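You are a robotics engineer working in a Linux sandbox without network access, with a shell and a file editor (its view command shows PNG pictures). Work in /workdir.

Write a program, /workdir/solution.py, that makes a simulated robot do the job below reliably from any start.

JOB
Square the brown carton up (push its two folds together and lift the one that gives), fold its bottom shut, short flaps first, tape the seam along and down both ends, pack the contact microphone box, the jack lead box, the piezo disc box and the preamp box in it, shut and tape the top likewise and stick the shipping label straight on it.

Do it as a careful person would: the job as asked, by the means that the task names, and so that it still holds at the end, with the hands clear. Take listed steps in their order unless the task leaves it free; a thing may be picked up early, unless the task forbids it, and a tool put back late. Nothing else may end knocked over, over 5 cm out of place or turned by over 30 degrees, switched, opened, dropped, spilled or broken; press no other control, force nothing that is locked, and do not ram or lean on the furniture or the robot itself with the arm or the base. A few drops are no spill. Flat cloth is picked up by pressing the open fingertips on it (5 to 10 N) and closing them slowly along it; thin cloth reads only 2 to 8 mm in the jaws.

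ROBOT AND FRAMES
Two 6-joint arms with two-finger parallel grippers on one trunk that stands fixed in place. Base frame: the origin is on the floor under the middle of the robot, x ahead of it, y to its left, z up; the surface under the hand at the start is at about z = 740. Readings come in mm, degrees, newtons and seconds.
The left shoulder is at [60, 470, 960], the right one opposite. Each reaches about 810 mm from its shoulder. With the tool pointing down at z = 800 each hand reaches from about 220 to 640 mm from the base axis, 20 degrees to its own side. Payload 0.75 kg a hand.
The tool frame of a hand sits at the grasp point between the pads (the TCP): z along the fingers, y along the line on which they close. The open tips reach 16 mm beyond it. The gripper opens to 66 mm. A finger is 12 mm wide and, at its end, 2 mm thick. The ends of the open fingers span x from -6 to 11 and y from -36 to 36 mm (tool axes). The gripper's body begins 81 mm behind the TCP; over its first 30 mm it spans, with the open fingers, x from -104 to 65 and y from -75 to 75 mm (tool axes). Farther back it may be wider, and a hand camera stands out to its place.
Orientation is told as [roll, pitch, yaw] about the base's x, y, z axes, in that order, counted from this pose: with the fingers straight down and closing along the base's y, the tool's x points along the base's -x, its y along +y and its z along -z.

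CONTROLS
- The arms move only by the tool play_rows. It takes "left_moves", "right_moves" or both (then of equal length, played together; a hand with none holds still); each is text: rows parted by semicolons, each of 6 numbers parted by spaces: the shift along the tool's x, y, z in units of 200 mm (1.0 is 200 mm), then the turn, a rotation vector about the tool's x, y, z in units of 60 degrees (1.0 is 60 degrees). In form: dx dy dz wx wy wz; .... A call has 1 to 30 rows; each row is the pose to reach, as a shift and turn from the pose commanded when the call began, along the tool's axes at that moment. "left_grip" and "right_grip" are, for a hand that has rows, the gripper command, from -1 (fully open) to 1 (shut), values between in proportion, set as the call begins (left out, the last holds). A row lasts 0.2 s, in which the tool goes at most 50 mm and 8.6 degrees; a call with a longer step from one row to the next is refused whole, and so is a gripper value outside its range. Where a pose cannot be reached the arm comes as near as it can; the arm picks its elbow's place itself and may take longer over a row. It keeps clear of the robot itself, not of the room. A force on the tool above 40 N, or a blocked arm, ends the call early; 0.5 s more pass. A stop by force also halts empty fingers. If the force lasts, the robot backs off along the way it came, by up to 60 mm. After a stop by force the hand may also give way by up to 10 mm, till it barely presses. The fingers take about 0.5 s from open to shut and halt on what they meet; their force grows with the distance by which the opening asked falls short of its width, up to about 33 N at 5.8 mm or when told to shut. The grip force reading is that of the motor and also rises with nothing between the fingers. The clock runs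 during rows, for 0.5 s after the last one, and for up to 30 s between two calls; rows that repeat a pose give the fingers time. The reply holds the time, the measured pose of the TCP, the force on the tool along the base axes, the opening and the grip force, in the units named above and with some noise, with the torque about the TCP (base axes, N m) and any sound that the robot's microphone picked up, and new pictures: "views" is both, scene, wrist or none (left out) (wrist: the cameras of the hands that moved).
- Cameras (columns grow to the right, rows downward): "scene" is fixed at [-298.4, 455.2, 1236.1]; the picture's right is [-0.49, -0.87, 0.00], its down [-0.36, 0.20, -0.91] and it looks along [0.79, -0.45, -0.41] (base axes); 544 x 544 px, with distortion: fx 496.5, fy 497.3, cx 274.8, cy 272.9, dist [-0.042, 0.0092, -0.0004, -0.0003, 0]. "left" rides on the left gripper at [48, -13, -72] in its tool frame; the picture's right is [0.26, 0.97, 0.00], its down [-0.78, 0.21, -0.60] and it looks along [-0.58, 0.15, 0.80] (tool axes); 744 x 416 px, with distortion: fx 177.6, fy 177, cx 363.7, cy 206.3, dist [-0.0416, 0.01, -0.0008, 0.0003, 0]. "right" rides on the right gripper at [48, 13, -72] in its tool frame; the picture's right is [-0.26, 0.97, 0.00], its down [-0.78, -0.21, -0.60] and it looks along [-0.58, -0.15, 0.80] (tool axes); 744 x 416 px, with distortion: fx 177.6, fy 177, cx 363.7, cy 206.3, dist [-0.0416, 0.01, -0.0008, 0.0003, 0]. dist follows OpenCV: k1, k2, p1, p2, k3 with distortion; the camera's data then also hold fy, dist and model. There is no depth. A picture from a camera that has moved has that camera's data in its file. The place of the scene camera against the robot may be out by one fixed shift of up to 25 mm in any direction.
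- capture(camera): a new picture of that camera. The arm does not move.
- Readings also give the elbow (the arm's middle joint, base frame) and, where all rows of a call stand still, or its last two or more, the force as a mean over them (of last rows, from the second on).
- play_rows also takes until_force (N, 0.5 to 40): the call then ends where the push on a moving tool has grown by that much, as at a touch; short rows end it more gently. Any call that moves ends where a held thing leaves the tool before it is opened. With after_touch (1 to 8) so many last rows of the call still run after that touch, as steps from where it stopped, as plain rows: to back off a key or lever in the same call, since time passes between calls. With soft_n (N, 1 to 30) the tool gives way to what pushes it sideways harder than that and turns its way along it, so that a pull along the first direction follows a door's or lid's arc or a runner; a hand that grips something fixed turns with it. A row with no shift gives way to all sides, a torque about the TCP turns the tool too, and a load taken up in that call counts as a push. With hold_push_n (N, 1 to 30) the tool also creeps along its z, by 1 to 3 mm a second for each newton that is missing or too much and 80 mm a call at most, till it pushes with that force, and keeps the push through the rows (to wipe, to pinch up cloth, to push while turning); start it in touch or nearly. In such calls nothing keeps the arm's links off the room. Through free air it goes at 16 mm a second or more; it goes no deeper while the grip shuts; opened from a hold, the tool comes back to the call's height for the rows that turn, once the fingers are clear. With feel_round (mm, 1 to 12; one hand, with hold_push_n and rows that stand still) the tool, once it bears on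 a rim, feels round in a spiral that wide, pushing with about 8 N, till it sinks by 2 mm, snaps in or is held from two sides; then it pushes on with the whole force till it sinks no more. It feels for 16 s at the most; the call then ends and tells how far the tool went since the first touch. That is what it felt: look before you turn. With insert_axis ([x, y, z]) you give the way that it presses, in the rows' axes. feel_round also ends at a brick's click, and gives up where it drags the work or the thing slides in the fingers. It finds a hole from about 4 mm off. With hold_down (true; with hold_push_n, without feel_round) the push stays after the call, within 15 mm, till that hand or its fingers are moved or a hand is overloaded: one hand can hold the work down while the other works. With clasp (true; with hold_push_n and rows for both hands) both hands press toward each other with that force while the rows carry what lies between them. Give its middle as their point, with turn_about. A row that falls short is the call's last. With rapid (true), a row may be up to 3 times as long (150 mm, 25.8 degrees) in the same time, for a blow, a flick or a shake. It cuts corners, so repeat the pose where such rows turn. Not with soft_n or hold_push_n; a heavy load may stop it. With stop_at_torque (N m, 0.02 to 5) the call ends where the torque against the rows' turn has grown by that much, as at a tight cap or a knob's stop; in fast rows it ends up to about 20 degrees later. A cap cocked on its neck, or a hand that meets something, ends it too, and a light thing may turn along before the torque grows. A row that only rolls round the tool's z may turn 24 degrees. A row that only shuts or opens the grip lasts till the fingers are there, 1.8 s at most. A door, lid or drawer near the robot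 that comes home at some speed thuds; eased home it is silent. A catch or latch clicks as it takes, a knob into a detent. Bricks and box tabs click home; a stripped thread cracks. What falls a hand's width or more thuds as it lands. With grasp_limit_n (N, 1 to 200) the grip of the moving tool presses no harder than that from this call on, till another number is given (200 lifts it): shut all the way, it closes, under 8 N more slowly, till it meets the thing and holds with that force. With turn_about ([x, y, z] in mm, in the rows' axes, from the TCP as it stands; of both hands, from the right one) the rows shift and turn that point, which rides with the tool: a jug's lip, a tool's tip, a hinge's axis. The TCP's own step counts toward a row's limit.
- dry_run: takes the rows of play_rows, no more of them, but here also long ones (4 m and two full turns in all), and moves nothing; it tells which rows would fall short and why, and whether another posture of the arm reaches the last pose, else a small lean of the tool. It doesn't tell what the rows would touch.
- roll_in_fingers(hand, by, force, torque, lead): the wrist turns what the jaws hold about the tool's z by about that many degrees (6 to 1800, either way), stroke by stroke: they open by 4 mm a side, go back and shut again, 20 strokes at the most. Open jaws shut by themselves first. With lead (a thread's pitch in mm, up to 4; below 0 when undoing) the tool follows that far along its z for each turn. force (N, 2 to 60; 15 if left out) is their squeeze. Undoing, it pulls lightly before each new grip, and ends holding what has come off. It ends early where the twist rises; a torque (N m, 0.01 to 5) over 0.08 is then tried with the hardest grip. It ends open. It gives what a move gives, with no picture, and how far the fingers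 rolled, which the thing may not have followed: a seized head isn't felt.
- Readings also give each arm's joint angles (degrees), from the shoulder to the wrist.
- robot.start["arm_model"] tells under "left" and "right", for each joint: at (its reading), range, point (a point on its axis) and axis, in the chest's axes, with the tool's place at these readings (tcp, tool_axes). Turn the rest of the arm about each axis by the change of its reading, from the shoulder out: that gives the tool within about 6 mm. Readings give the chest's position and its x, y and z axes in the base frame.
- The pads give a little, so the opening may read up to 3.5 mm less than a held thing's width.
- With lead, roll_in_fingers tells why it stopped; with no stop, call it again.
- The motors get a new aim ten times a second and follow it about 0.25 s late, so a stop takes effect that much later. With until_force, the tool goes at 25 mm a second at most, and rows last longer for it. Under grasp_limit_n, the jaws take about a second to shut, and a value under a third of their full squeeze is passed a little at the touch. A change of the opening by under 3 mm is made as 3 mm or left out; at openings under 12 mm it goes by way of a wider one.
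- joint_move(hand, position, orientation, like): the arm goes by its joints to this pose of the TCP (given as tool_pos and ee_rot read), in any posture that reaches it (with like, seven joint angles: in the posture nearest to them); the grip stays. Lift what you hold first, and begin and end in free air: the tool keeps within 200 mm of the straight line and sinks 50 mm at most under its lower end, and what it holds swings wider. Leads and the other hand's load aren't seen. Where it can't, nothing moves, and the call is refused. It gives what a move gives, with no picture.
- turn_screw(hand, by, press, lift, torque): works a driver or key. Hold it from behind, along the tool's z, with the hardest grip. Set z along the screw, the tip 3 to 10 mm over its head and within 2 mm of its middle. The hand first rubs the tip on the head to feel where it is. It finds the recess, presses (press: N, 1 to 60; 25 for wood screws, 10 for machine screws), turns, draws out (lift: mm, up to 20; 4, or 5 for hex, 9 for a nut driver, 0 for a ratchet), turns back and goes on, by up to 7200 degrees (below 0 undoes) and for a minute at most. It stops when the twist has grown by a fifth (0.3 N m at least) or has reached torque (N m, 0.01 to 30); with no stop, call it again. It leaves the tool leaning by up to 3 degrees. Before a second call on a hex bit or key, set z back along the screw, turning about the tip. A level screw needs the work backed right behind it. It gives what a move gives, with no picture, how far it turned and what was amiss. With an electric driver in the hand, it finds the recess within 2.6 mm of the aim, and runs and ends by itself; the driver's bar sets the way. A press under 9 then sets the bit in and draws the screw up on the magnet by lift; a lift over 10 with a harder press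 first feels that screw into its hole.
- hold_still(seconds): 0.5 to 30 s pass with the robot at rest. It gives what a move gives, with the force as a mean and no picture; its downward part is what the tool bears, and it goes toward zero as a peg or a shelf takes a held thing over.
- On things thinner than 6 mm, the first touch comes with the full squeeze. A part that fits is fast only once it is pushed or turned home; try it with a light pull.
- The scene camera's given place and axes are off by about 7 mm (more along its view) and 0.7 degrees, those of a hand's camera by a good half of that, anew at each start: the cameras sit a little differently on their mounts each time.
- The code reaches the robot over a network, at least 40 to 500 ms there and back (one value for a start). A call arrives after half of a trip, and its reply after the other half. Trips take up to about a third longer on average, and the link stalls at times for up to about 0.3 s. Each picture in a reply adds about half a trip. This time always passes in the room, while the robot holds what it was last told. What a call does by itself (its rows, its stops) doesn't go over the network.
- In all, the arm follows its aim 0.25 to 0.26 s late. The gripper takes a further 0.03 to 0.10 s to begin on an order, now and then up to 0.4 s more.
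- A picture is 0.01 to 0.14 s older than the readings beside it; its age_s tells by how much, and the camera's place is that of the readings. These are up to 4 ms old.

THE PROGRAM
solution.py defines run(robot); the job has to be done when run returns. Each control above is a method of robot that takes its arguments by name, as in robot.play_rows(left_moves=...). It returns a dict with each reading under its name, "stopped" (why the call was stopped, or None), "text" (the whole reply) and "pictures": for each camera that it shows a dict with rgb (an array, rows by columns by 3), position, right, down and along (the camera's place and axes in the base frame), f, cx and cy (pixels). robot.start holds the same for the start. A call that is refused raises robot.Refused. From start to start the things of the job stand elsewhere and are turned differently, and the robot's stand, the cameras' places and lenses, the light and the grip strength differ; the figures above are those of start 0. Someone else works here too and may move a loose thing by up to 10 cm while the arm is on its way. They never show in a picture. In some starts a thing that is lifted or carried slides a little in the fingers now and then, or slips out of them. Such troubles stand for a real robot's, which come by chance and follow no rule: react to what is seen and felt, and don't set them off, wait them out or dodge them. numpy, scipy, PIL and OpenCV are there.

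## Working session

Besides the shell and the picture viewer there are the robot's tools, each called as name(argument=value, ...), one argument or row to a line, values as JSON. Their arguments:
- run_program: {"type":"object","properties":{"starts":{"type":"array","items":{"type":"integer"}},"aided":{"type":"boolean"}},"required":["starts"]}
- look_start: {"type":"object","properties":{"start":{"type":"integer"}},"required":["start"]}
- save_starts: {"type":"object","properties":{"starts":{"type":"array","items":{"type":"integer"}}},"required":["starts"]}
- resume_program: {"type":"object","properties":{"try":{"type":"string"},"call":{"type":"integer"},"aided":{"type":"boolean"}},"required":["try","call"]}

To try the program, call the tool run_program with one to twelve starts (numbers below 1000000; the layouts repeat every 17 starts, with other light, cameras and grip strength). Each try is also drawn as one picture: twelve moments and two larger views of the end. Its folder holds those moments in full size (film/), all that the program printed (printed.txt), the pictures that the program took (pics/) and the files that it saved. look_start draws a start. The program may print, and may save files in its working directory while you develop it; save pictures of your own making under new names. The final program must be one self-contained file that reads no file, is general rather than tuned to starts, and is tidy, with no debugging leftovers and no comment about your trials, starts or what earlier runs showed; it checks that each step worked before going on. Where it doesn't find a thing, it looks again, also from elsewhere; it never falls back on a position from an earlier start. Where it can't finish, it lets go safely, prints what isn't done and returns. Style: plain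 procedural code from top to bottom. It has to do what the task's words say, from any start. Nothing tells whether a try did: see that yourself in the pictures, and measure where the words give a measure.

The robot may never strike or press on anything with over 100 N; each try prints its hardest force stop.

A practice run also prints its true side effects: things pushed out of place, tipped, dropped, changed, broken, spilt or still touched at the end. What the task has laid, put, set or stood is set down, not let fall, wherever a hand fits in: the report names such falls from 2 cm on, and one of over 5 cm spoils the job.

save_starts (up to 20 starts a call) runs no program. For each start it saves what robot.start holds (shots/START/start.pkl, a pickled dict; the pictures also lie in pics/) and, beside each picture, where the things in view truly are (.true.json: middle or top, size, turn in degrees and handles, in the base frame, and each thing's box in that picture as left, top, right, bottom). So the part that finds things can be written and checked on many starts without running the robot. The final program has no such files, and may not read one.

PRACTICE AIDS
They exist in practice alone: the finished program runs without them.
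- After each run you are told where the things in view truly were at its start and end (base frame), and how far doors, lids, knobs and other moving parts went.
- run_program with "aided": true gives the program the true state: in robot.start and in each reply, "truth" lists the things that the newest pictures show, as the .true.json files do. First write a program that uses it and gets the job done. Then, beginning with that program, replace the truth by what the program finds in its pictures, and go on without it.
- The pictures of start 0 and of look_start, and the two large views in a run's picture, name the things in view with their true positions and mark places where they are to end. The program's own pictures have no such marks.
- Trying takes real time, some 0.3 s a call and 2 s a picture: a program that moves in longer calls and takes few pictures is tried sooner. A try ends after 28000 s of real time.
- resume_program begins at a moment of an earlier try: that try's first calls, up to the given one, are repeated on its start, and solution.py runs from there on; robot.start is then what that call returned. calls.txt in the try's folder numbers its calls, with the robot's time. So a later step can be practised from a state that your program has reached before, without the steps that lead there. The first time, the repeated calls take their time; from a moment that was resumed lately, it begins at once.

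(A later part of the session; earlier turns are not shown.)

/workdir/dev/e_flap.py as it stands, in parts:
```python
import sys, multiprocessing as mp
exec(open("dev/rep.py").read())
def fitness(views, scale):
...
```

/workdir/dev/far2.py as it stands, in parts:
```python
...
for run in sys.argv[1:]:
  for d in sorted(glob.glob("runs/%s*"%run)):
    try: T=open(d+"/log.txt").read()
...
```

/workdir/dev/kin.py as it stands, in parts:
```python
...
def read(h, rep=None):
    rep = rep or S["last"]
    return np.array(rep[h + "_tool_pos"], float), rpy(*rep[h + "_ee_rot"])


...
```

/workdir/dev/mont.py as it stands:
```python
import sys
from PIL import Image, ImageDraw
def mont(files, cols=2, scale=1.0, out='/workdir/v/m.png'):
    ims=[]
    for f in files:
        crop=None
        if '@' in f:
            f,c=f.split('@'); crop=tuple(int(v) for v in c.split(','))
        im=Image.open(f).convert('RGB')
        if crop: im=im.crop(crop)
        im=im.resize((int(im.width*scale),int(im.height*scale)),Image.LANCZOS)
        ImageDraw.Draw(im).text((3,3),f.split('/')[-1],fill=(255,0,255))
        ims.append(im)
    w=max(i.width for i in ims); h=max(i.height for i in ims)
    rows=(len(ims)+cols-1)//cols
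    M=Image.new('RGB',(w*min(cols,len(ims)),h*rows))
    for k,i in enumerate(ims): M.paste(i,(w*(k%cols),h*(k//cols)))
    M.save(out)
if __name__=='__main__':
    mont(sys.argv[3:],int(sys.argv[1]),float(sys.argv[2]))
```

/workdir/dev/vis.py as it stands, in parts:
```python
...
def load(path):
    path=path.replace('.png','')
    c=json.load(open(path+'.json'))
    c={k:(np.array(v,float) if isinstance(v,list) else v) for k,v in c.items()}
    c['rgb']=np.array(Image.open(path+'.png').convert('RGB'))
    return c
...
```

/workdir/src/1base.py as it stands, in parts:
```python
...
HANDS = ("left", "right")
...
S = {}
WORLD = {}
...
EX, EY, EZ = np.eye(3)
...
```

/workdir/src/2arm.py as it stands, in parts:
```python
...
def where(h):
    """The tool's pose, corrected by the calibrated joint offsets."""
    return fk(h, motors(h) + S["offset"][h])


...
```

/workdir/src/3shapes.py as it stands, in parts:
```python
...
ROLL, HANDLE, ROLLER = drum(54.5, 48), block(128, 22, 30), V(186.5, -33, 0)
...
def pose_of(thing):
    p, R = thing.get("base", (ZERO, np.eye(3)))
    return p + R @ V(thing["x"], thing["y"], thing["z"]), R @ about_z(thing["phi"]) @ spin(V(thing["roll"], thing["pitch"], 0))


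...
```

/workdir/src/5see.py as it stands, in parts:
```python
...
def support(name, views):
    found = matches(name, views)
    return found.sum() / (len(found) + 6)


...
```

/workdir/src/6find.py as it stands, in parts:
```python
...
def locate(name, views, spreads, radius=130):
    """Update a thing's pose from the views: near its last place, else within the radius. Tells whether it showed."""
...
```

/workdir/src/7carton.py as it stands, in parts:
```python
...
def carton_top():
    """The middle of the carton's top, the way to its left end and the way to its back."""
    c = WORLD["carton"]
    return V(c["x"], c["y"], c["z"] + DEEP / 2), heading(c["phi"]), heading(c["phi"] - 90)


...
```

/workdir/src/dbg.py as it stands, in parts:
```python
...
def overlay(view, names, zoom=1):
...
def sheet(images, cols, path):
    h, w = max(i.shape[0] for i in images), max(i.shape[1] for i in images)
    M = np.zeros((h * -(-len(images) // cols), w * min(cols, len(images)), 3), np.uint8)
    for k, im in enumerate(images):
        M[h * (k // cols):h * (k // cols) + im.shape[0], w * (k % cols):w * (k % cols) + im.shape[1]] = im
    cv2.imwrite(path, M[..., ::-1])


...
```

resume_program(
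  try="107_start217",
  call=174,
  aided=true,
)

```text
start 217: the program ran to its end; ended at 438 s after 94 calls; force stops 0; side effects: pk carton back bottom is still touched; pk gun is still touched; picture: runs/112_start217/film.png
truly, at the start (base frame, mm): brown carton middle [425.0, 85.0, 742.0], turned -90.0 degrees; contact microphone box middle [609.0, 284.0, 767.0], turned 5.0 degrees; brown carton inside top [382.0, 85.0, 818.0], turned -90.0 degrees; jack lead box middle [379.0, 378.0, 765.0], turned 148.0 degrees; piezo disc box middle [323.0, 247.0, 763.0], turned 35.0 degrees; preamp box middle [450.0, 279.0, 766.0], turned 130.0 degrees; shipping label middle [400.0, -435.0, 815.0], turned -88.0 degrees; order board middle [464.0, 328.0, 744.0], turned -88.0 degrees; brown carton back bottom flap middle [338.0, -65.0, 751.0], turned to 0.0 degrees (shut 90.0, open 0.0); brown carton front bottom flap middle [338.0, 85.0, 742.0], turned to 0.0 degrees (shut 90.0, open 0.0); brown carton back wall middle [425.0, -65.0, 751.0], turned to 178.0 degrees (shut 90.0, open 0.0); brown carton left bottom flap middle [342.0, 115.0, 748.0], turned to 0.0 degrees (shut 90.0, open 0.0); brown carton left wall middle [425.0, 115.0, 748.0], turned to 2.0 degrees (shut 90.0, open 0.0); brown carton left top flap middle [507.0, 115.0, 748.0], turned to 0.0 degrees (shut 90.0, open 0.0); brown carton front top flap middle [511.0, 85.0, 742.0], turned to 0.0 degrees (shut 90.0, open 0.0); brown carton back top flap middle [511.0, -65.0, 751.0], turned to 0.0 degrees (shut 90.0, open 0.0)
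truly, at the end (base frame, mm): brown carton middle [344.0, -83.0, 863.0], turned -36.0 degrees; contact microphone box middle [609.0, 284.0, 767.0], turned 5.0 degrees; brown carton inside top [390.0, -20.0, 904.0], turned -36.0 degrees; jack lead box middle [379.0, 378.0, 765.0], turned 148.0 degrees; piezo disc box middle [323.0, 247.0, 763.0], turned 35.0 degrees; preamp box middle [450.0, 279.0, 766.0], turned 130.0 degrees; shipping label middle [400.0, -435.0, 815.0], turned -88.0 degrees; brown carton back bottom flap middle [410.0, 14.0, 909.0], turned to 90.4 degrees (shut 90.0, open 0.0); red tape gun middle [238.0, 82.0, 1006.0], turned -47.0 degrees; brown carton left bottom flap middle [334.0, 23.0, 905.0], turned to 91.4 degrees (shut 90.0, open 0.0); brown carton back wall middle [432.0, 43.0, 860.0], turned to 88.6 degrees (shut 90.0, open 0.0); brown carton front bottom flap middle [367.0, -51.0, 910.0], turned to 90.3 degrees (shut 90.0, open 0.0); brown carton right bottom flap middle [443.0, -60.0, 905.0], turned to 91.6 degrees (shut 90.0, open 0.0); brown carton left wall middle [302.0, 44.0, 862.0], turned to 91.5 degrees (shut 90.0, open 0.0); brown carton right wall middle [474.0, -83.0, 862.0], turned to 91.4 degrees (shut 90.0, open 0.0); brown carton back top flap middle [423.0, 32.0, 776.0], turned to 18.8 degrees (shut 90.0, open 0.0)
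truly, parts that move: brown carton back bottom flap turns from 90 (shut) to 0 (open) degrees: 0 at the start, -11.9 to 90.4 on the way, 90.4 at the end; brown carton front bottom flap turns from 90 (shut) to 0 (open) degrees: 0 at the start, -1.5 to 90.4 on the way, 90.3 at the end; brown carton back wall turns from 90 (shut) to 0 (open) degrees: 178 at the start, 45 to 178 on the way, 88.6 at the end; brown carton left bottom flap turns from 90 (shut) to 0 (open) degrees: 0 at the start, -0.2 to 149.5 on the way, 91.4 at the end; brown carton left wall turns from 90 (shut) to 0 (open) degrees: 2 at the start, 2 to 135 on the way, 91.5 at the end; brown carton left top flap turns from 90 (shut) to 0 (open) degrees: 0 at the start, -1.9 to 0 on the way, -1.3 at the end; brown carton front top flap turns from 90 (shut) to 0 (open) degrees: 0 at the start, -0.9 to 6.3 on the way, 0.3 at the end; brown carton back top flap turns from 90 (shut) to 0 (open) degrees: 0 at the start, -1.2 to 18.8 on the way, 18.8 at the end
```

```bash
cd /workdir && cat > dev/far3.py <<'E'
exec(open("dev/rep.py").read())
log = lambda s: None
def report(*a): pass
ims=[]
for run in sys.argv[1:]:
    d=glob.glob("runs/%s*"%run)[0]
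    probes, st = pickle.load(open(d+"/probes.pkl","rb"))
    S.update(st, holding={h:None for h in HANDS}, held={h:np.zeros((0,4)) for h in HANDS}, load={}, contact={}, grasp={})
    print(d)
    for k,p in enumerate(probes):
        S["last"]=p["last"]; view=dict(p["view"], rgb=p["view"]["rgb"].astype(np.float32))
        out=""
        for spreads in (dict(x=1,z=1,pitch=3), dict(x=2,y=2,z=1,phi=5,roll=4,pitch=4), dict(x=3,y=3,z=3,phi=6,roll=6,pitch=6)):
            WORLD.clear(); WORLD.update({a:dict(b) for a,b in p["world"].items()})
            top,u,v=carton_top()
            (q,R),(place,axes)=where("right"),p["grasp"]
            g=WORLD["gun"]=dict(base=(q+R@place,R@axes),x=0,y=0,z=0,phi=0,roll=0,pitch=0)
            locate("gun",[view],spreads,0)
            P,A=pose_of(g)
            out+=" | %.2f %s ph%.0f r%.0f p%.0f"%(support("gun",[view]),((P+A@ROLLER-top)@np.c_[u,v,EZ]).round().astype(int).tolist(),g["phi"],g["roll"],g["pitch"])
        m=re.match(r"\s*(\S+\s+\S+\s+\S+) read (\S+) F \S+ w (\S+)(?: true (\S+))?.* L\S+(.*)",p["line"])
        print(m[1].ljust(12),m[2].ljust(14),m[3],"true",str(m[4]).ljust(15),out.replace(", ",","),m[5])
        if k in (2,7,9): ims.append(overlay(view,["gun"]))
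sheet(ims,3,"v/m.png")
E
python3 dev/far3.py 110 111 112
```

```text
runs/110_start244
40  14  -5   [39,-1,9]      23.0 true [58,-4,10]       | 0.10 [39,-1,9] ph0 r0 p0 | 0.60 [58,-9,8] ph-6 r-1 p-2 | 0.62 [58,-8,9] ph-6 r-1 p-1  r
70  14  12   [75,3,14]      21.9 true [72,-4,11]       | 0.32 [75,3,14] ph0 r0 p0 | 0.32 [75,3,14] ph0 r0 p0 | 0.32 [75,3,14] ph0 r0 p0  r
92  14  28   [83,1,13]      21.9 true [79,-7,10]       | 0.24 [83,1,13] ph0 r0 p0 | 0.24 [83,1,13] ph0 r0 p0 | 0.24 [83,1,13] ph0 r0 p0  
108  13  40  [97,0,12]      21.9 true [92,-7,11]       | 0.18 [97,0,12] ph0 r0 p0 | 0.18 [97,0,12] ph0 r0 p0 | 0.18 [97,0,12] ph0 r0 p0  r
118  -3  48  [103,3,8]      22.0 true [92,-4,11]       | 0.14 [103,3,8] ph0 r0 p0 | 0.14 [103,3,8] ph0 r0 p0 | 0.14 [103,3,8] ph0 r0 p0  
120  -3  48  [103,2,7]      22.0 true [93,-4,12]       | 0.17 [103,2,7] ph0 r0 p0 | 0.17 [103,2,7] ph0 r0 p0 | 0.17 [103,2,7] ph0 r0 p0  
124  -3  48  [103,3,7]      22.2 true [93,-4,11]       | 0.15 [103,3,7] ph0 r0 p0 | 0.15 [103,3,7] ph0 r0 p0 | 0.15 [103,3,7] ph0 r0 p0  
126  -3  48  [105,3,6]      22.2 true [94,-5,12]       | 0.15 [105,3,6] ph0 r0 p0 | 0.15 [105,3,6] ph0 r0 p0 | 0.15 [105,3,6] ph0 r0 p0  
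130  -3  48  [107,3,6]      22.2 true [95,-5,12]       | 0.15 [107,3,6] ph0 r0 p0 | 0.15 [107,3,6] ph0 r0 p0 | 0.15 [107,3,6] ph0 r0 p0  
132  -3  48  [109,3,5]      22.2 true [97,-4,11]       | 0.15 [109,3,5] ph0 r0 p0 | 0.15 [109,3,5] ph0 r0 p0 | 0.15 [109,3,5] ph0 r0 p0  
136  -3  48  [113,3,6]      22.2 true [101,-5,11]      | 0.10 [113,3,6] ph0 r0 p0 | 0.10 [113,3,6] ph0 r0 p0 | 0.10 [113,3,6] ph0 r0 p0  
138  -3  48  [116,2,5]      22.2 true [104,-5,11]      | 0.07 [116,2,5] ph0 r0 p0 | 0.07 [116,2,5] ph0 r0 p0 | 0.07 [116,2,5] ph0 r0 p0  
122  -8  53  [121,-3,-24]   22.0 true [119,-6,-30]     | 0.14 [121,-3,-24] ph0 r0 p0 | 0.14 [121,-3,-24] ph0 r0 p0 | 0.14 [121,-3,-24] ph0 r0 p0  
120 -12  57  [108,-3,-24]   23.9 true [123,-12,-45]    | 0.04 [108,-3,-24] ph0 r0 p0 | 0.04 [108,-3,-24] ph0 r0 p0 | 0.04 [108,-3,-24] ph0 r0 p0  r
120 -22  57  [104,2,-38]    24.9 true [124,-18,-63]    | 0.01 [104,2,-38] ph0 r0 p0 | 0.01 [104,2,-38] ph0 r0 p0 | 0.01 [104,2,-38] ph0 r0 p0  
120 -32  57  [103,3,-41]    24.9 true [123,-16,-66]    | 0.03 [103,3,-41] ph0 r0 p0 | 0.03 [103,3,-41] ph0 r0 p0 | 0.03 [103,3,-41] ph0 r0 p0  
120 -41  57  [103,2,-42]    24.9 true [123,-20,-66]    | 0.03 [103,2,-42] ph0 r0 p0 | 0.03 [103,2,-42] ph0 r0 p0 | 0.03 [103,2,-42] ph0 r0 p0  
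120 -50  57  [102,2,-49]    24.9 true [123,-21,-74]    | 0.03 [102,2,-49] ph0 r0 p0 | 0.03 [102,2,-49] ph0 r0 p0 | 0.03 [102,2,-49] ph0 r0 p0  
120 -32  57  [102,5,-26]    25.1 true [124,-17,-52]    | 0.00 [102,5,-26] ph0 r0 p0 | 0.00 [102,5,-26] ph0 r0 p0 | 0.00 [102,5,-26] ph0 r0 p0  snap
120 -14  57  [101,5,-9]     25.3 true [126,-19,-35]    | 0.03 [101,5,-9] ph0 r0 p0 | 0.03 [101,5,-9] ph0 r0 p0 | 0.03 [101,5,-9] ph0 r0 p0  
120 -23  57  [100,5,-13]    25.5 true [124,-21,-41]    | 0.01 [100,5,-13] ph0 r0 p0 | 0.01 [100,5,-13] ph0 r0 p0 | 0.01 [100,5,-13] ph0 r0 p0  rsnap
120 -32  57  [100,3,-25]    25.5 true [123,-22,-53]    | 0.03 [100,3,-25] ph0 r0 p0 | 0.03 [100,3,-25] ph0 r0 p0 | 0.03 [100,3,-25] ph0 r0 p0  rsnap, rsnap
120 -41  57  [100,1,-41]    25.5 true [125,-24,-69]    | 0.01 [100,1,-41] ph0 r0 p0 | 0.01 [100,1,-41] ph0 r0 p0 | 0.01 [100,1,-41] ph0 r0 p0  
120 -50  57  [100,1,-47]    25.5 true [123,-23,-75]    | 0.00 [100,1,-47] ph0 r0 p0 | 0.00 [100,1,-47] ph0 r0 p0 | 0.00 [100,1,-47] ph0 r0 p0  
120 -50  46  [109,-2,-55]   25.1 true [134,-27,-75]    | 0.07 [109,-2,-55] ph0 r0 p0 | 0.07 [109,-2,-55] ph0 r0 p0 | 0.07 [109,-2,-55] ph0 r0 p0  
122 -50  36  [117,-6,-54]   25.1 true [146,-30,-70]    | 0.03 [117,-6,-54] ph0 r0 p0 | 0.03 [117,-6,-54] ph0 r0 p0 | 0.03 [117,-6,-54] ph0 r0 p0  
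runs/111_start239
40  14  -5   [42,-1,7]      22.1 true [45,-3,10]       | 0.21 [42,-1,7] ph0 r0 p0 | 0.56 [48,-10,11] ph-2 r0 p-3 | 0.58 [48,-10,11] ph-2 r-0 p-2  r
70  14  12   [65,1,8]       21.9 true [66,-1,11]       | 0.26 [65,1,8] ph0 r0 p0 | 0.26 [65,1,8] ph0 r0 p0 | 0.26 [65,1,8] ph0 r0 p0  rr
92  14  28   [85,1,9]       21.9 true [85,-1,11]       | 0.59 [86,-8,10] ph0 r0 p-3 | 0.61 [85,-8,10] ph0 r0 p-3 | 0.64 [85,-8,10] ph0 r0 p-3  
108  13  40  [117,0,1]      21.9 true [117,-3,3]       | 0.60 [118,-9,2] ph0 r0 p-3 | 0.62 [117,-9,2] ph0 r0 p-3 | 0.62 [117,-9,2] ph0 r0 p-3  r
118  -3  48  [120,2,-10]    21.9 true [122,1,-9]       | 0.59 [121,-7,-10] ph0 r0 p-3 | 0.65 [121,-6,-9] ph0 r0 p-3 | 0.60 [119,-7,-9] ph1 r0 p-3  
122  -8  53  [119,2,-16]    21.9 true [121,-1,-15]     | 0.28 [119,2,-16] ph0 r0 p0 | 0.28 [119,2,-16] ph0 r0 p0 | 0.28 [119,2,-16] ph0 r0 p0  
120 -12  57  [108,1,-20]    22.8 true [120,2,-32]      | 0.09 [108,1,-20] ph0 r0 p0 | 0.09 [108,1,-20] ph0 r0 p0 | 0.63 [124,-6,-33] ph-7 r-0 p-2  r
120 -22  57  [107,8,-27]    23.0 true [119,8,-38]      | 0.10 [107,8,-27] ph0 r0 p0 | 0.57 [120,1,-39] ph-6 r-0 p-2 | 0.62 [123,1,-40] ph-7 r-1 p-2  
120 -32  57  [106,7,-28]    23.0 true [120,7,-39]      | 0.10 [106,7,-28] ph0 r0 p0 | 0.58 [120,1,-40] ph-6 r-0 p-2 | 0.59 [122,1,-41] ph-7 r-0 p-2  
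120 -41  57  [105,3,-43]    23.0 true [121,3,-55]      | 0.09 [105,3,-43] ph0 r0 p0 | 0.09 [105,3,-43] ph0 r0 p0 | 0.57 [121,-4,-56] ph-7 r-0 p-2  
120 -50  57  [106,2,-50]    23.0 true [120,3,-62]      | 0.09 [106,2,-50] ph0 r0 p0 | 0.57 [119,-5,-63] ph-6 r-0 p-2 | 0.63 [122,-5,-64] ph-7 r-0 p-2  
120 -32  57  [105,3,-35]    23.0 true [119,4,-47]      | 0.10 [105,3,-35] ph0 r0 p0 | 0.61 [119,-3,-48] ph-6 r0 p-2 | 0.63 [119,-4,-48] ph-6 r-0 p-2  
120 -14  57  [105,4,-15]    23.0 true [119,4,-26]      | 0.09 [105,4,-15] ph0 r0 p0 | 0.58 [119,-2,-28] ph-6 r0 p-2 | 0.57 [119,-2,-28] ph-6 r0 p-2  
120 -23  57  [105,4,-20]    23.0 true [119,4,-31]      | 0.10 [105,4,-20] ph0 r0 p0 | 0.58 [119,-3,-33] ph-6 r1 p-2 | 0.62 [121,-3,-34] ph-7 r0 p-2  
120 -32  57  [105,1,-30]    23.0 true [119,-1,-42]     | 0.10 [105,1,-30] ph0 r0 p0 | 0.59 [122,-5,-44] ph-7 r1 p-2 | 0.59 [121,-5,-44] ph-7 r0 p-2  
120 -41  57  [105,1,-38]    23.0 true [120,-1,-49]     | 0.09 [105,1,-38] ph0 r0 p0 | 0.70 [122,-5,-52] ph-7 r1 p-2 | 0.69 [121,-5,-52] ph-7 r0 p-2  
120 -50  57  [104,4,-42]    23.0 true [120,2,-56]      | 0.09 [104,4,-42] ph0 r0 p0 | 0.61 [120,-2,-56] ph-7 r1 p-2 | 0.59 [120,-2,-56] ph-7 r0 p-2  
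120 -50  46  [108,-3,-52]   22.8 true [123,-2,-61]     | 0.10 [108,-3,-52] ph0 r0 p0 | 0.64 [123,-8,-61] ph-6 r-0 p-1 | 0.67 [123,-9,-61] ph-6 r-0 p-2  
122 -50  36  [113,-5,-55]   22.8 true [129,-3,-61]     | 0.10 [113,-5,-55] ph0 r0 p0 | 0.55 [128,-9,-61] ph-5 r-0 p-1 | 0.10 [113,-5,-55] ph0 r0 p0  
runs/112_start217
40  14  -5   [42,-2,9]      22.9 true [60,-13,11]      | 0.10 [42,-2,9] ph0 r0 p0 | 0.64 [55,-4,11] ph-4 r2 p-1 | 0.64 [55,-4,11] ph-4 r2 p-1  r
70  14  12   [70,3,13]      21.8 true [74,-8,11]       | 0.28 [70,3,13] ph0 r0 p0 | 0.28 [70,3,13] ph0 r0 p0 | 0.28 [70,3,13] ph0 r0 p0  r
92  14  28   [77,-2,12]     21.8 true [81,-11,11]      | 0.43 [77,-2,12] ph0 r0 p0 | 0.43 [77,-2,12] ph0 r0 p0 | 0.43 [77,-2,12] ph0 r0 p0  
108  13  40  [104,-1,11]    21.8 true [104,-12,12]     | 0.31 [104,-1,11] ph0 r0 p0 | 0.56 [100,-2,13] ph2 r1 p-1 | 0.57 [100,-2,13] ph2 r1 p-1  r
118  -3  48  [109,2,7]      22.1 true [108,-3,10]      | 0.28 [109,2,7] ph0 r0 p0 | 0.28 [109,2,7] ph0 r0 p0 | 0.57 [103,5,11] ph2 r1 p1  
120  -3  48  [119,-3,-15]   21.8 true [123,-6,-17]     | 0.31 [119,-3,-15] ph0 r0 p0 | 0.31 [119,-3,-15] ph0 r0 p0 | 0.31 [119,-3,-15] ph0 r0 p0  
122  -8  53  [119,-4,-22]   21.8 true [123,-8,-24]     | 0.31 [119,-4,-22] ph0 r0 p0 | 0.31 [119,-4,-22] ph0 r0 p0 | 0.31 [119,-4,-22] ph0 r0 p0  
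120 -12  57  [103,-5,-24]   24.2 true [125,-20,-43]    | 0.06 [103,-5,-24] ph0 r0 p0 | 0.58 [122,-12,-42] ph-8 r3 p-3 | 0.55 [124,-23,-43] ph-8 r3 p-7  r
120 -22  57  [97,0,-31]     24.7 true [125,-22,-54]    | 0.05 [97,0,-31] ph0 r0 p0 | 0.55 [120,-12,-53] ph-10 r4 p-4 | 0.57 [121,-20,-54] ph-10 r4 p-8  
120 -32  57  [97,1,-36]     24.7 true [125,-23,-59]    | 0.05 [97,1,-36] ph0 r0 p0 | 0.05 [97,1,-36] ph0 r0 p0 | 0.55 [121,-19,-58] ph-10 r4 p-8  
120 -41  57  [96,2,-43]     24.7 true [124,-22,-65]    | 0.05 [96,2,-43] ph0 r0 p0 | 0.05 [96,2,-43] ph0 r0 p0 | 0.58 [122,-18,-65] ph-10 r4 p-8  
120 -50  57  [91,5,-42]     25.2 true [125,-24,-68]    | 0.04 [91,5,-42] ph0 r0 p0 | 0.57 [122,-20,-69] ph-12 r4 p-9 | 0.56 [121,-16,-68] ph-12 r6 p-8  snap
120 -32  57  [87,2,-31]     26.0 true [128,-28,-60]    | 0.10 [87,2,-31] ph0 r0 p0 | 0.10 [87,2,-31] ph0 r0 p0 | 0.61 [125,-15,-59] ph-14 r8 p-8  
120 -14  57  [83,3,-15]     26.8 true [129,-32,-47]    | 0.04 [83,3,-15] ph0 r0 p0 | 0.61 [125,-19,-48] ph-16 r8 p-9 | 0.56 [124,-16,-48] ph-16 r9 p-8  
```

View /workdir/v/m.png

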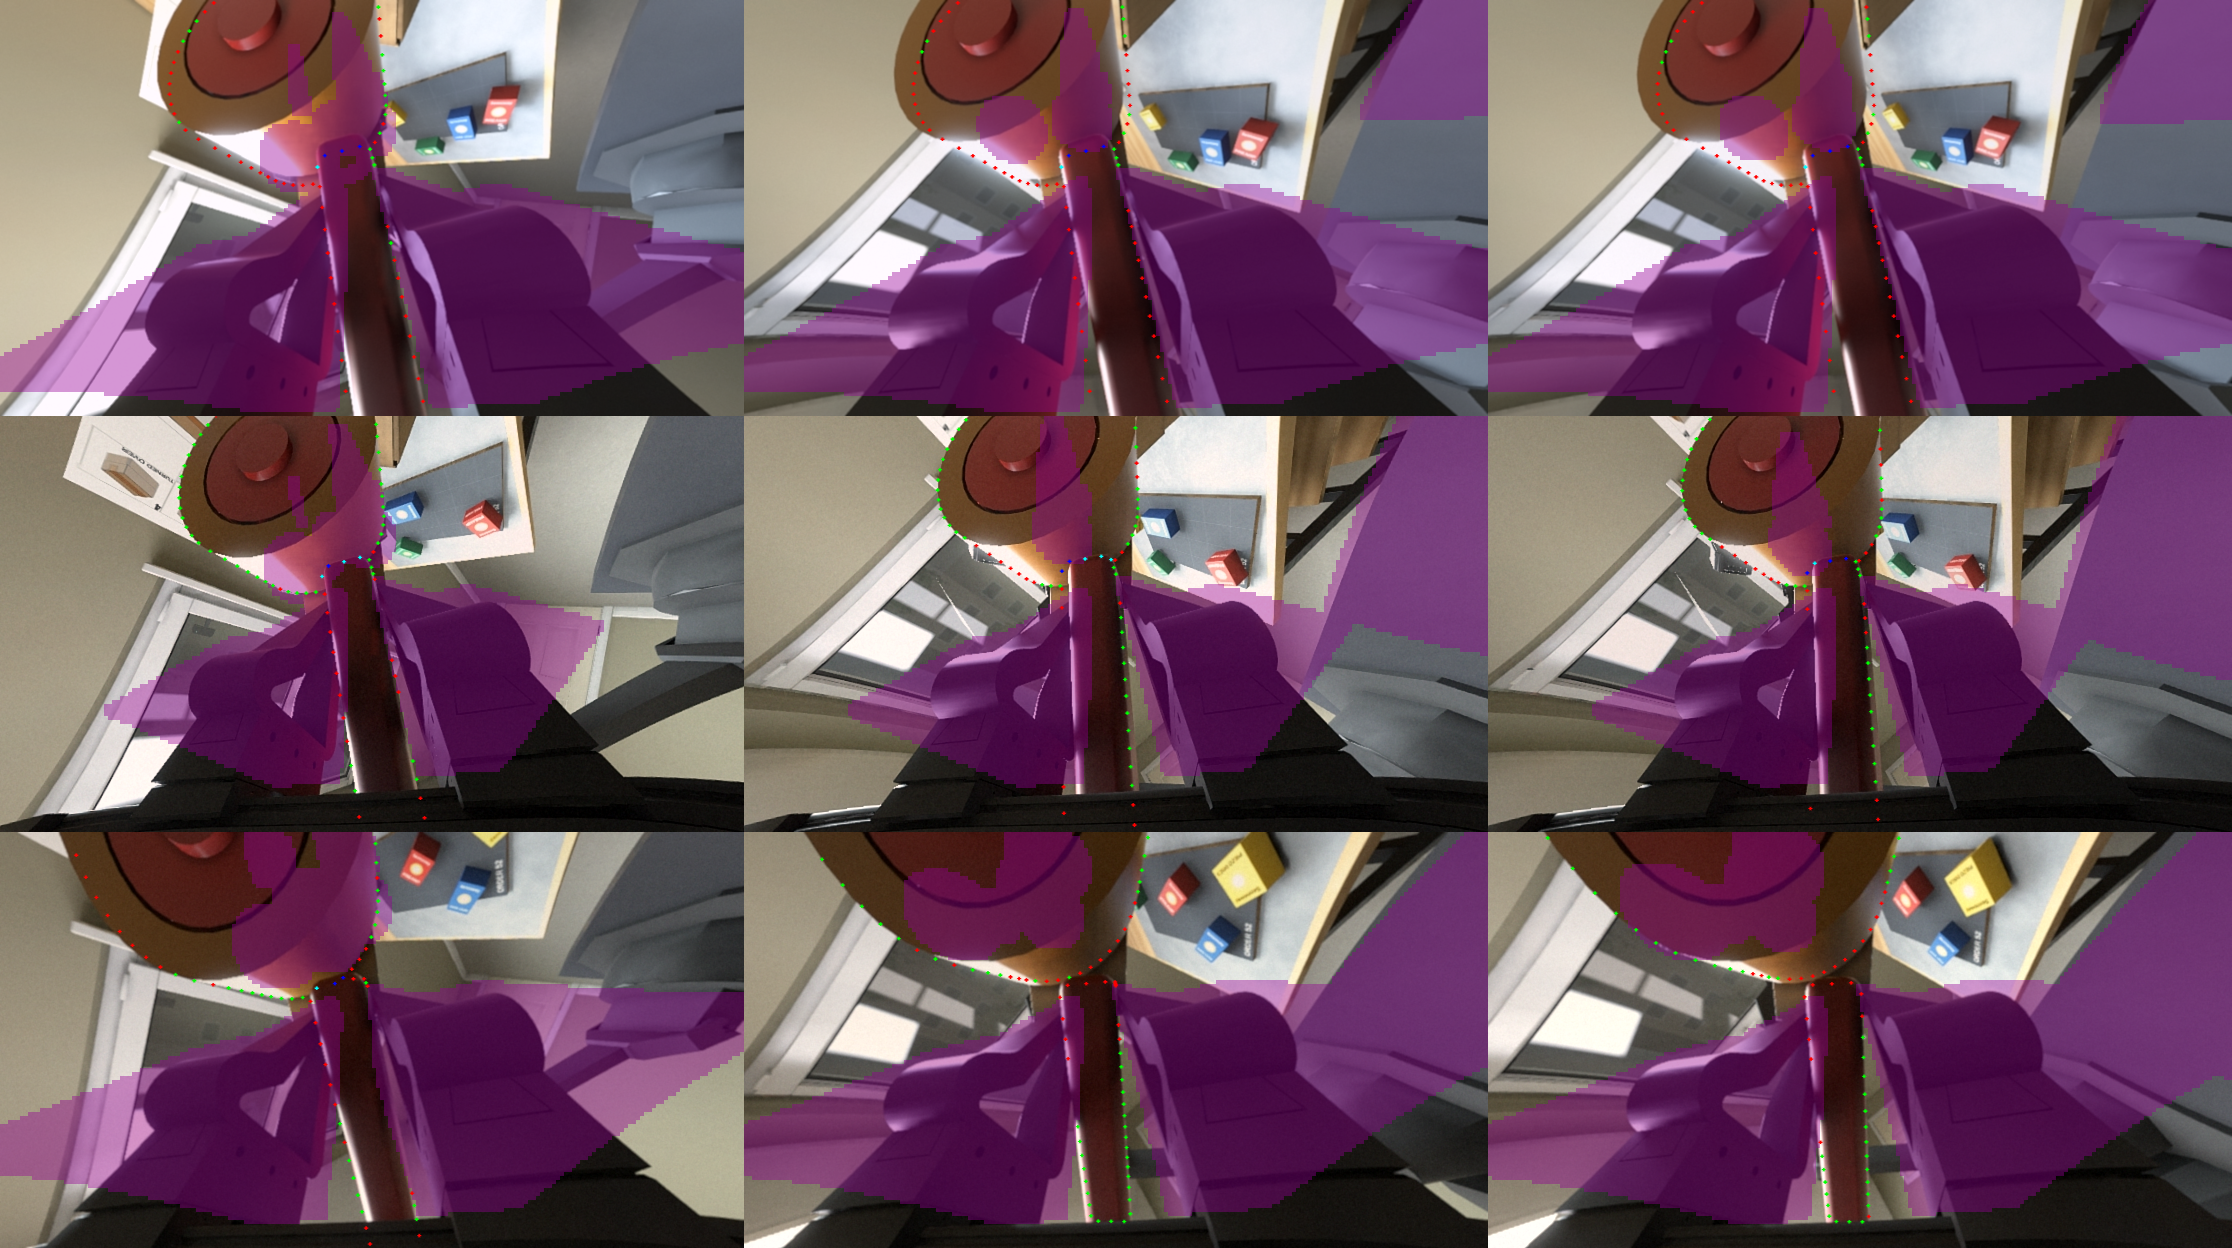

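```bash
cd /workdir && ls runs/11[012]_*/film | grep -A1 "^1[01]"; python3 dev/mont.py 3 2.2 $(for d in runs/110_* runs/111_* runs/112_*; do echo $(ls $d/film/* | tail -1)@200,40,460,300; done)
```

```text
10_509s.png
11_518s.png

--
10_420s.png
11_423s.png

--
10_432s.png
11_438s.png
```

View /workdir/v/m.png

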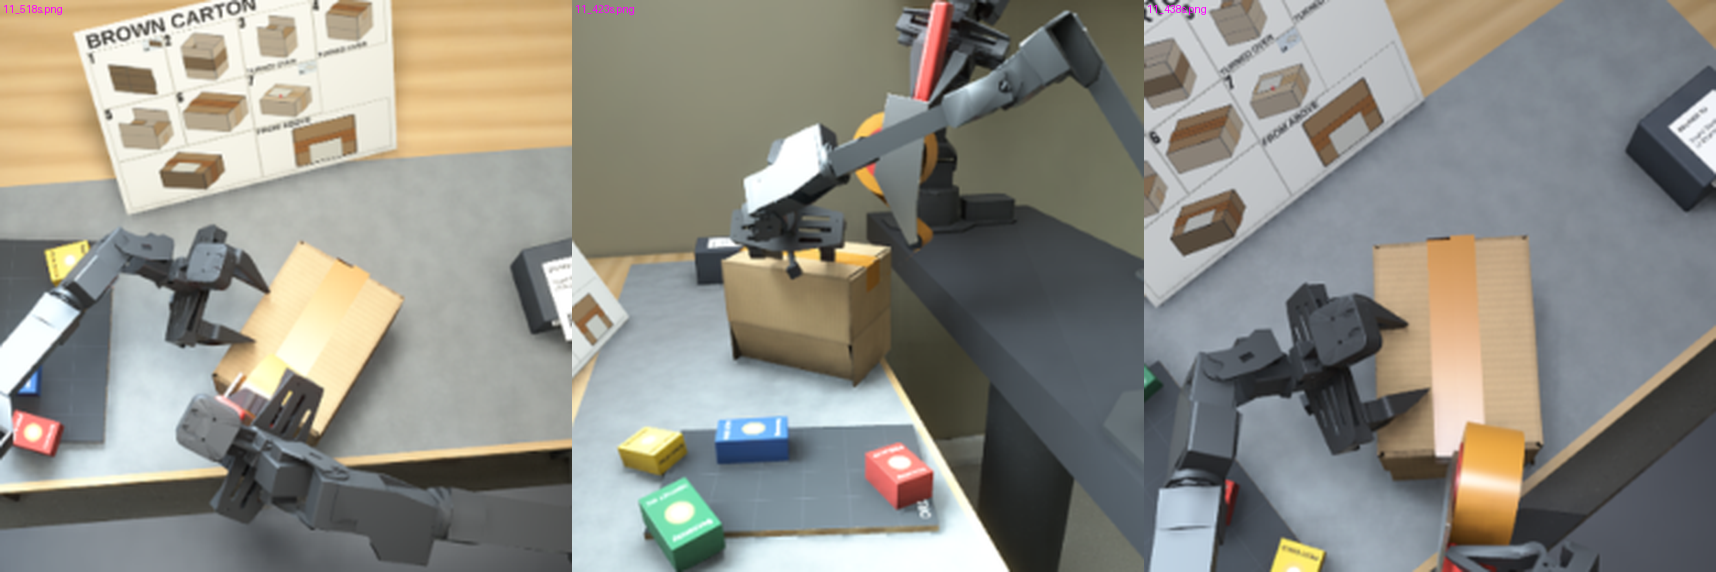

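```bash
cd /workdir && cat dev/ends.py; python3 dev/ends.py 108; for d in runs/108_*; do echo $(basename $d) $(grep tails $d/log.txt | awk '{print $2":"$3}'); done
```

```text
import sys, glob, cv2, numpy as np
rows = []
for d in sorted(glob.glob("/workdir/runs/%s*/ends.jpg" % sys.argv[1])):
    im = cv2.imread(d); h = 240; n = im.shape[0] // h
    tiles = [im[h * r:h * r + h, 360 * c + 70:360 * c + 290] for r in (0, n - 1) for c in (0, 2)]
    t = cv2.resize(np.hstack(tiles), None, fx=0.62, fy=0.62, interpolation=cv2.INTER_AREA)
    cv2.putText(t, d.split("/")[3][9:], (2, 14), 0, 0.5, (255, 0, 255), 2); rows.append(t)
while len(rows) % 2: rows.append(rows[0] * 0)
cv2.imwrite("/workdir/v/m.png", np.vstack([np.hstack([a, a[:, :8] * 0, b]) for a, b in zip(rows[::2], rows[1::2])]))
108_start233 1:0.75 -1:0.08 1:0.01 -1:0.10 1:0.00 1:0.47 -1:0.10
108_start234 1:0.84 -1:0.28 1:0.52 -1:0.29
108_start235 1:0.85 -1:0.12 1:0.45 -1:0.11
108_start236
108_start237 1:0.71 -1:0.27 1:0.52 -1:0.14
108_start238 1:0.81 -1:0.12 1:0.51 -1:0.13
108_start239 1:0.69 -1:0.22 1:0.44 -1:0.20
108_start240 1:0.78 -1:0.22 1:0.57 -1:0.22
108_start241 1:0.75 -1:0.13 1:0.34 -1:0.15
108_start242 1:0.83 -1:0.20 1:0.54 -1:0.21
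108_start243 1:0.72 -1:0.07 1:0.38 -1:0.09
108_start244 1:0.72 -1:0.16 1:0.45 -1:0.22
```

View /workdir/v/m.png

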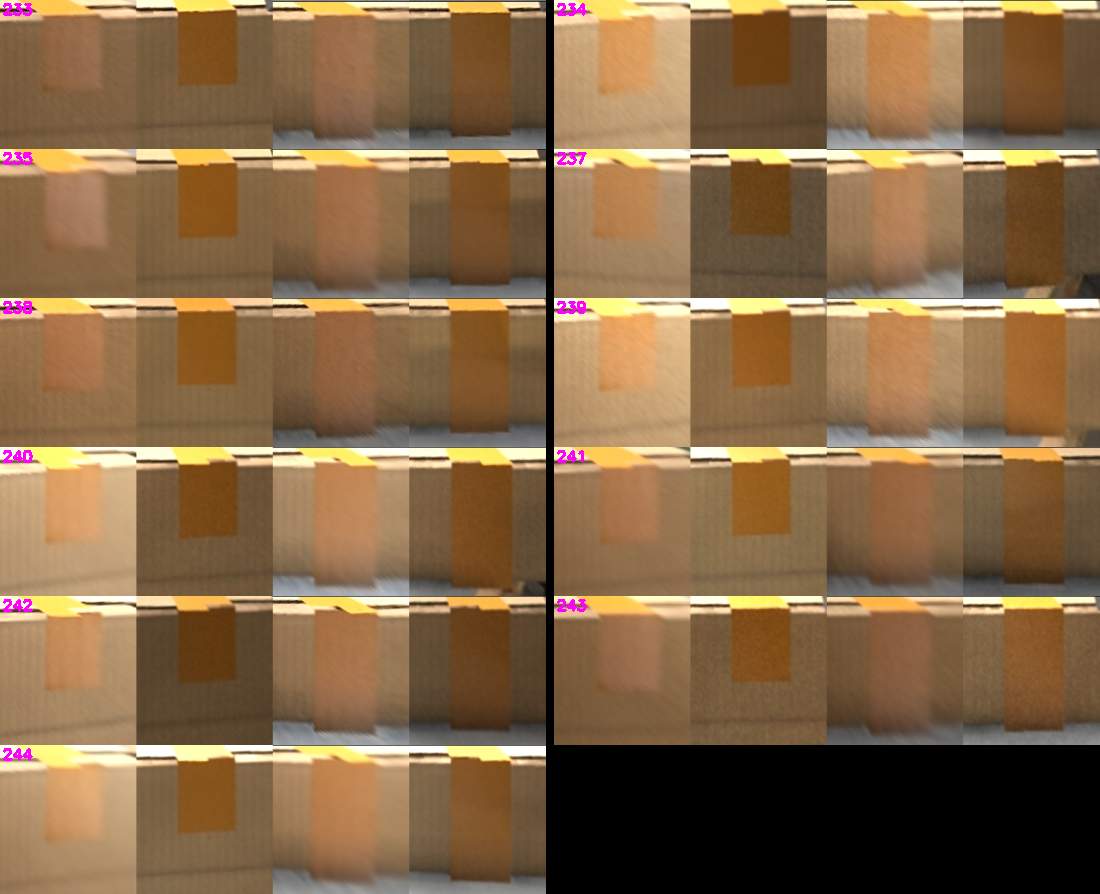

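```bash
cd /workdir && for r in 105_start22 105_start26 107_start212 108_start244 108_start239; do echo $r; awk '/== gun t/,/== taped t/' runs/$r/log.txt | awk '/^ +40  14/,/ 120 -22/' | grep -v see# | cut -c1-120; done
```

```text
105_start22
    40  14  -5 read [41,0,10] F [-2,5,6] w 21.7 true [37,1,9] lean -3 tip 0 c [-1,0] L[0,2,-3] r
    70  14  12 read [62,-1,9] F [-3,-5,6] w 21.7 true [62,1,10] lean 15 tip 1 c [-2,2] L[0,2,-3] r
    92  14  28 read [85,0,7] F [-5,-7,1] w 21.7 true [81,1,10] lean 31 tip 1 c [-1,3] L[1,2,-3] r
   108  13  40 read [122,-3,-4] F [-6,-9,-6] w 21.7 true [118,-2,-1] lean 40 tip 1 c [0,4] L[0,2,-2] r
   118  -3  48 read [122,-1,-16] F [-8,-8,-5] w 21.7 true [119,2,-11] lean 48 tip -0 c [-1,7] L[1,1,-2] 
   122  -8  53 read [121,-1,-22] F [-6,-8,-3] w 21.7 true [119,1,-18] lean 53 tip -0 c [-1,20] L[0,1,-1] 
   120 -12  57 read [116,-2,-25] F [-2,-8,-4] w 22.8 true [123,-5,-30] lean 52 tip 0 c [4,11] L[0,1,0] 
   120 -22  57 read [110,1,-24] F [8,0,-1] w 23.6 true [124,-9,-34] lean 52 tip 2 c [4,11] L[0,1,0] 
105_start26
    40  14  -5 read [41,-2,9] F [-3,5,6] w 21.8 true [43,-4,11] lean -5 tip 0 c [0,-4] L[0,1,-4] r
    70  14  12 read [64,1,10] F [-3,-6,6] w 21.8 true [66,0,11] lean 14 tip 0 c [0,1] L[0,1,-3] rr
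    92  14  28 read [82,0,10] F [-5,-7,1] w 21.8 true [85,-2,11] lean 31 tip 1 c [1,0] L[-1,-1,-2] 
   108  13  40 read [123,-5,-3] F [-7,-9,-6] w 21.8 true [123,-6,0] lean 38 tip 1 c [1,2] L[-1,-1,-2] r
   118  -3  48 read [121,-2,-16] F [-9,-9,-6] w 21.8 true [123,-5,-14] lean 46 tip 1 c [1,14] L[-1,-2,-1] 
   122  -8  53 read [118,-1,-20] F [-7,-10,-4] w 21.8 true [119,-5,-19] lean 52 tip 1 c [1,14] L[-1,-4,0] 
   120 -12  57 read [110,-1,-25] F [-3,-10,-4] w 22.6 true [121,-6,-31] lean 52 tip 0 c [0,2] L[0,-4,0] r
   120 -22  57 read [104,1,-28] F [10,6,-1] w 23.0 true [120,-12,-39] lean 52 tip 2 c [0,2] L[0,-4,-1] 
107_start212
    40  14  -5 read [39,-1,12] F [-1,-3,1] w 21.8 true [43,-10,11] lean -3 tip 0 c [-2,-7] L[1,2,-4] r
    70  14  12 read [63,3,13] F [-4,-4,5] w 21.8 true [64,-4,11] lean 16 tip -0 c [-3,-3] L[0,2,-3] rr
    92  14  28 read [86,1,13] F [-4,-7,2] w 21.8 true [85,-5,12] lean 32 tip 0 c [-1,-5] L[0,2,-4] r
   108  13  40 read [124,-4,1] F [-7,-9,-6] w 21.8 true [124,-10,0] lean 39 tip 0 c [-1,-5] L[0,2,-3] 
   118  -3  48 read [122,0,-10] F [-8,-10,-5] w 21.8 true [122,-4,-10] lean 48 tip -1 c [-1,-5] L[0,2,-3] 
   122  -8  53 read [118,0,-14] F [-8,-9,-5] w 21.8 true [119,-5,-16] lean 53 tip -0 c [-1,12] L[1,1,-3] 
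   120 -12  57 read [111,0,-18] F [-3,-10,-4] w 22.6 true [121,-13,-28] lean 53 tip 0 c [0,-3] L[0,-2,-1] r
   120 -22  57 read [106,-1,-31] F [11,7,-3] w 22.9 true [120,-18,-43] lean 54 tip 3 c [0,-3] L[0,-2,0] r
108_start244
    40  14  -5 read [39,0,10] F [-2,7,10] w 23.2 true [58,-3,10] lean -10 tip 0 c [-2,3] L[1,3,-3] r
    70  14  12 read [74,4,14] F [0,-2,11] w 21.9 true [72,2,11] lean 13 tip -0 c [-2,10] L[1,2,-3] r
    92  14  28 read [83,0,14] F [-3,-7,4] w 21.9 true [77,-1,11] lean 31 tip 1 c [1,6] L[0,2,-2] 
   108  13  40 read [98,-1,12] F [-7,-9,-2] w 21.9 true [91,-3,11] lean 42 tip 1 c [1,7] L[0,2,-2] r
   118  -3  48 read [103,2,7] F [-8,-10,1] w 22.0 true [92,3,11] lean 53 tip 1 c [0,12] L[0,2,-1] 
   120  -3  48 read [103,3,7] F [-9,-11,1] w 22.0 true [93,3,10] lean 53 tip 1 c [0,13] L[0,2,-1] 
   124  -3  48 read [104,3,7] F [-9,-11,0] w 22.0 true [92,4,10] lean 54 tip 1 c [0,14] L[0,2,-1] 
   126  -3  48 read [104,3,7] F [-10,-11,-2] w 22.0 true [92,5,10] lean 54 tip 1 c [0,14] L[0,2,-1] 
   130  -3  48 read [105,4,6] F [-10,-12,-1] w 22.2 true [94,5,11] lean 54 tip 1 c [0,14] L[0,2,-1] 
   132  -3  48 read [109,3,6] F [-11,-12,-1] w 22.2 true [96,3,11] lean 54 tip 1 c [0,14] L[0,2,-1] 
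   136  -3  48 read [113,3,6] F [-11,-12,-1] w 22.2 true [102,5,10] lean 54 tip 1 c [0,15] L[0,2,-1] 
   138  -3  48 read [117,4,6] F [-10,-12,0] w 22.2 true [127,1,-12] lean 48 tip 1 c [0,22] L[0,2,-1] 
   142  -3  48 read [132,0,-11] F [-11,-14,-8] w 21.9 true [127,2,-13] lean 48 tip 0 c [0,22] L[-1,0,1] 
   122  -8  53 read [120,-3,-24] F [17,18,-3] w 22.0 true [119,-2,-30] lean 50 tip 1 c [0,22] L[0,0,1] 
   120 -12  57 read [108,-6,-26] F [-2,-11,-5] w 23.9 true [121,-8,-45] lean 48 tip 1 c [-1,19] L[-1,1,1] 
   120 -22  57 read [102,0,-36] F [17,14,-4] w 24.9 true [120,-17,-60] lean 49 tip 3 c [-2,18] L[0,1,1] 
108_start239
    40  14  -5 read [38,-2,7] F [-1,-2,1] w 22.1 true [42,-2,11] lean -5 tip 0 c [-1,2] L[0,3,-2] r
    70  14  12 read [65,2,9] F [-3,-7,3] w 21.9 true [65,0,12] lean 14 tip 0 c [-1,6] L[0,3,-2] rr
    92  14  28 read [87,1,9] F [-7,-9,-1] w 21.9 true [86,0,11] lean 30 tip 0 c [1,7] L[0,3,-2] r
   108  13  40 read [118,-1,-1] F [-8,-10,-8] w 21.9 true [116,-3,3] lean 40 tip -0 c [1,7] L[0,3,-2] 
   118  -3  48 read [120,2,-11] F [-12,-13,-8] w 21.9 true [121,0,-10] lean 47 tip -1 c [1,7] L[0,3,-2] 
   122  -8  53 read [119,5,-16] F [-8,-11,-5] w 21.9 true [122,0,-15] lean 52 tip -1 c [1,9] L[0,3,-2] 
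   120 -12  57 read [109,4,-19] F [3,-3,-3] w 22.5 true [121,5,-28] lean 52 tip -1 c [1,15] L[-1,3,0] r
   120 -22  57 read [106,6,-27] F [19,15,-4] w 23.0 true [121,7,-38] lean 52 tip -1 c [0,17] L[-2,3,0] 
```

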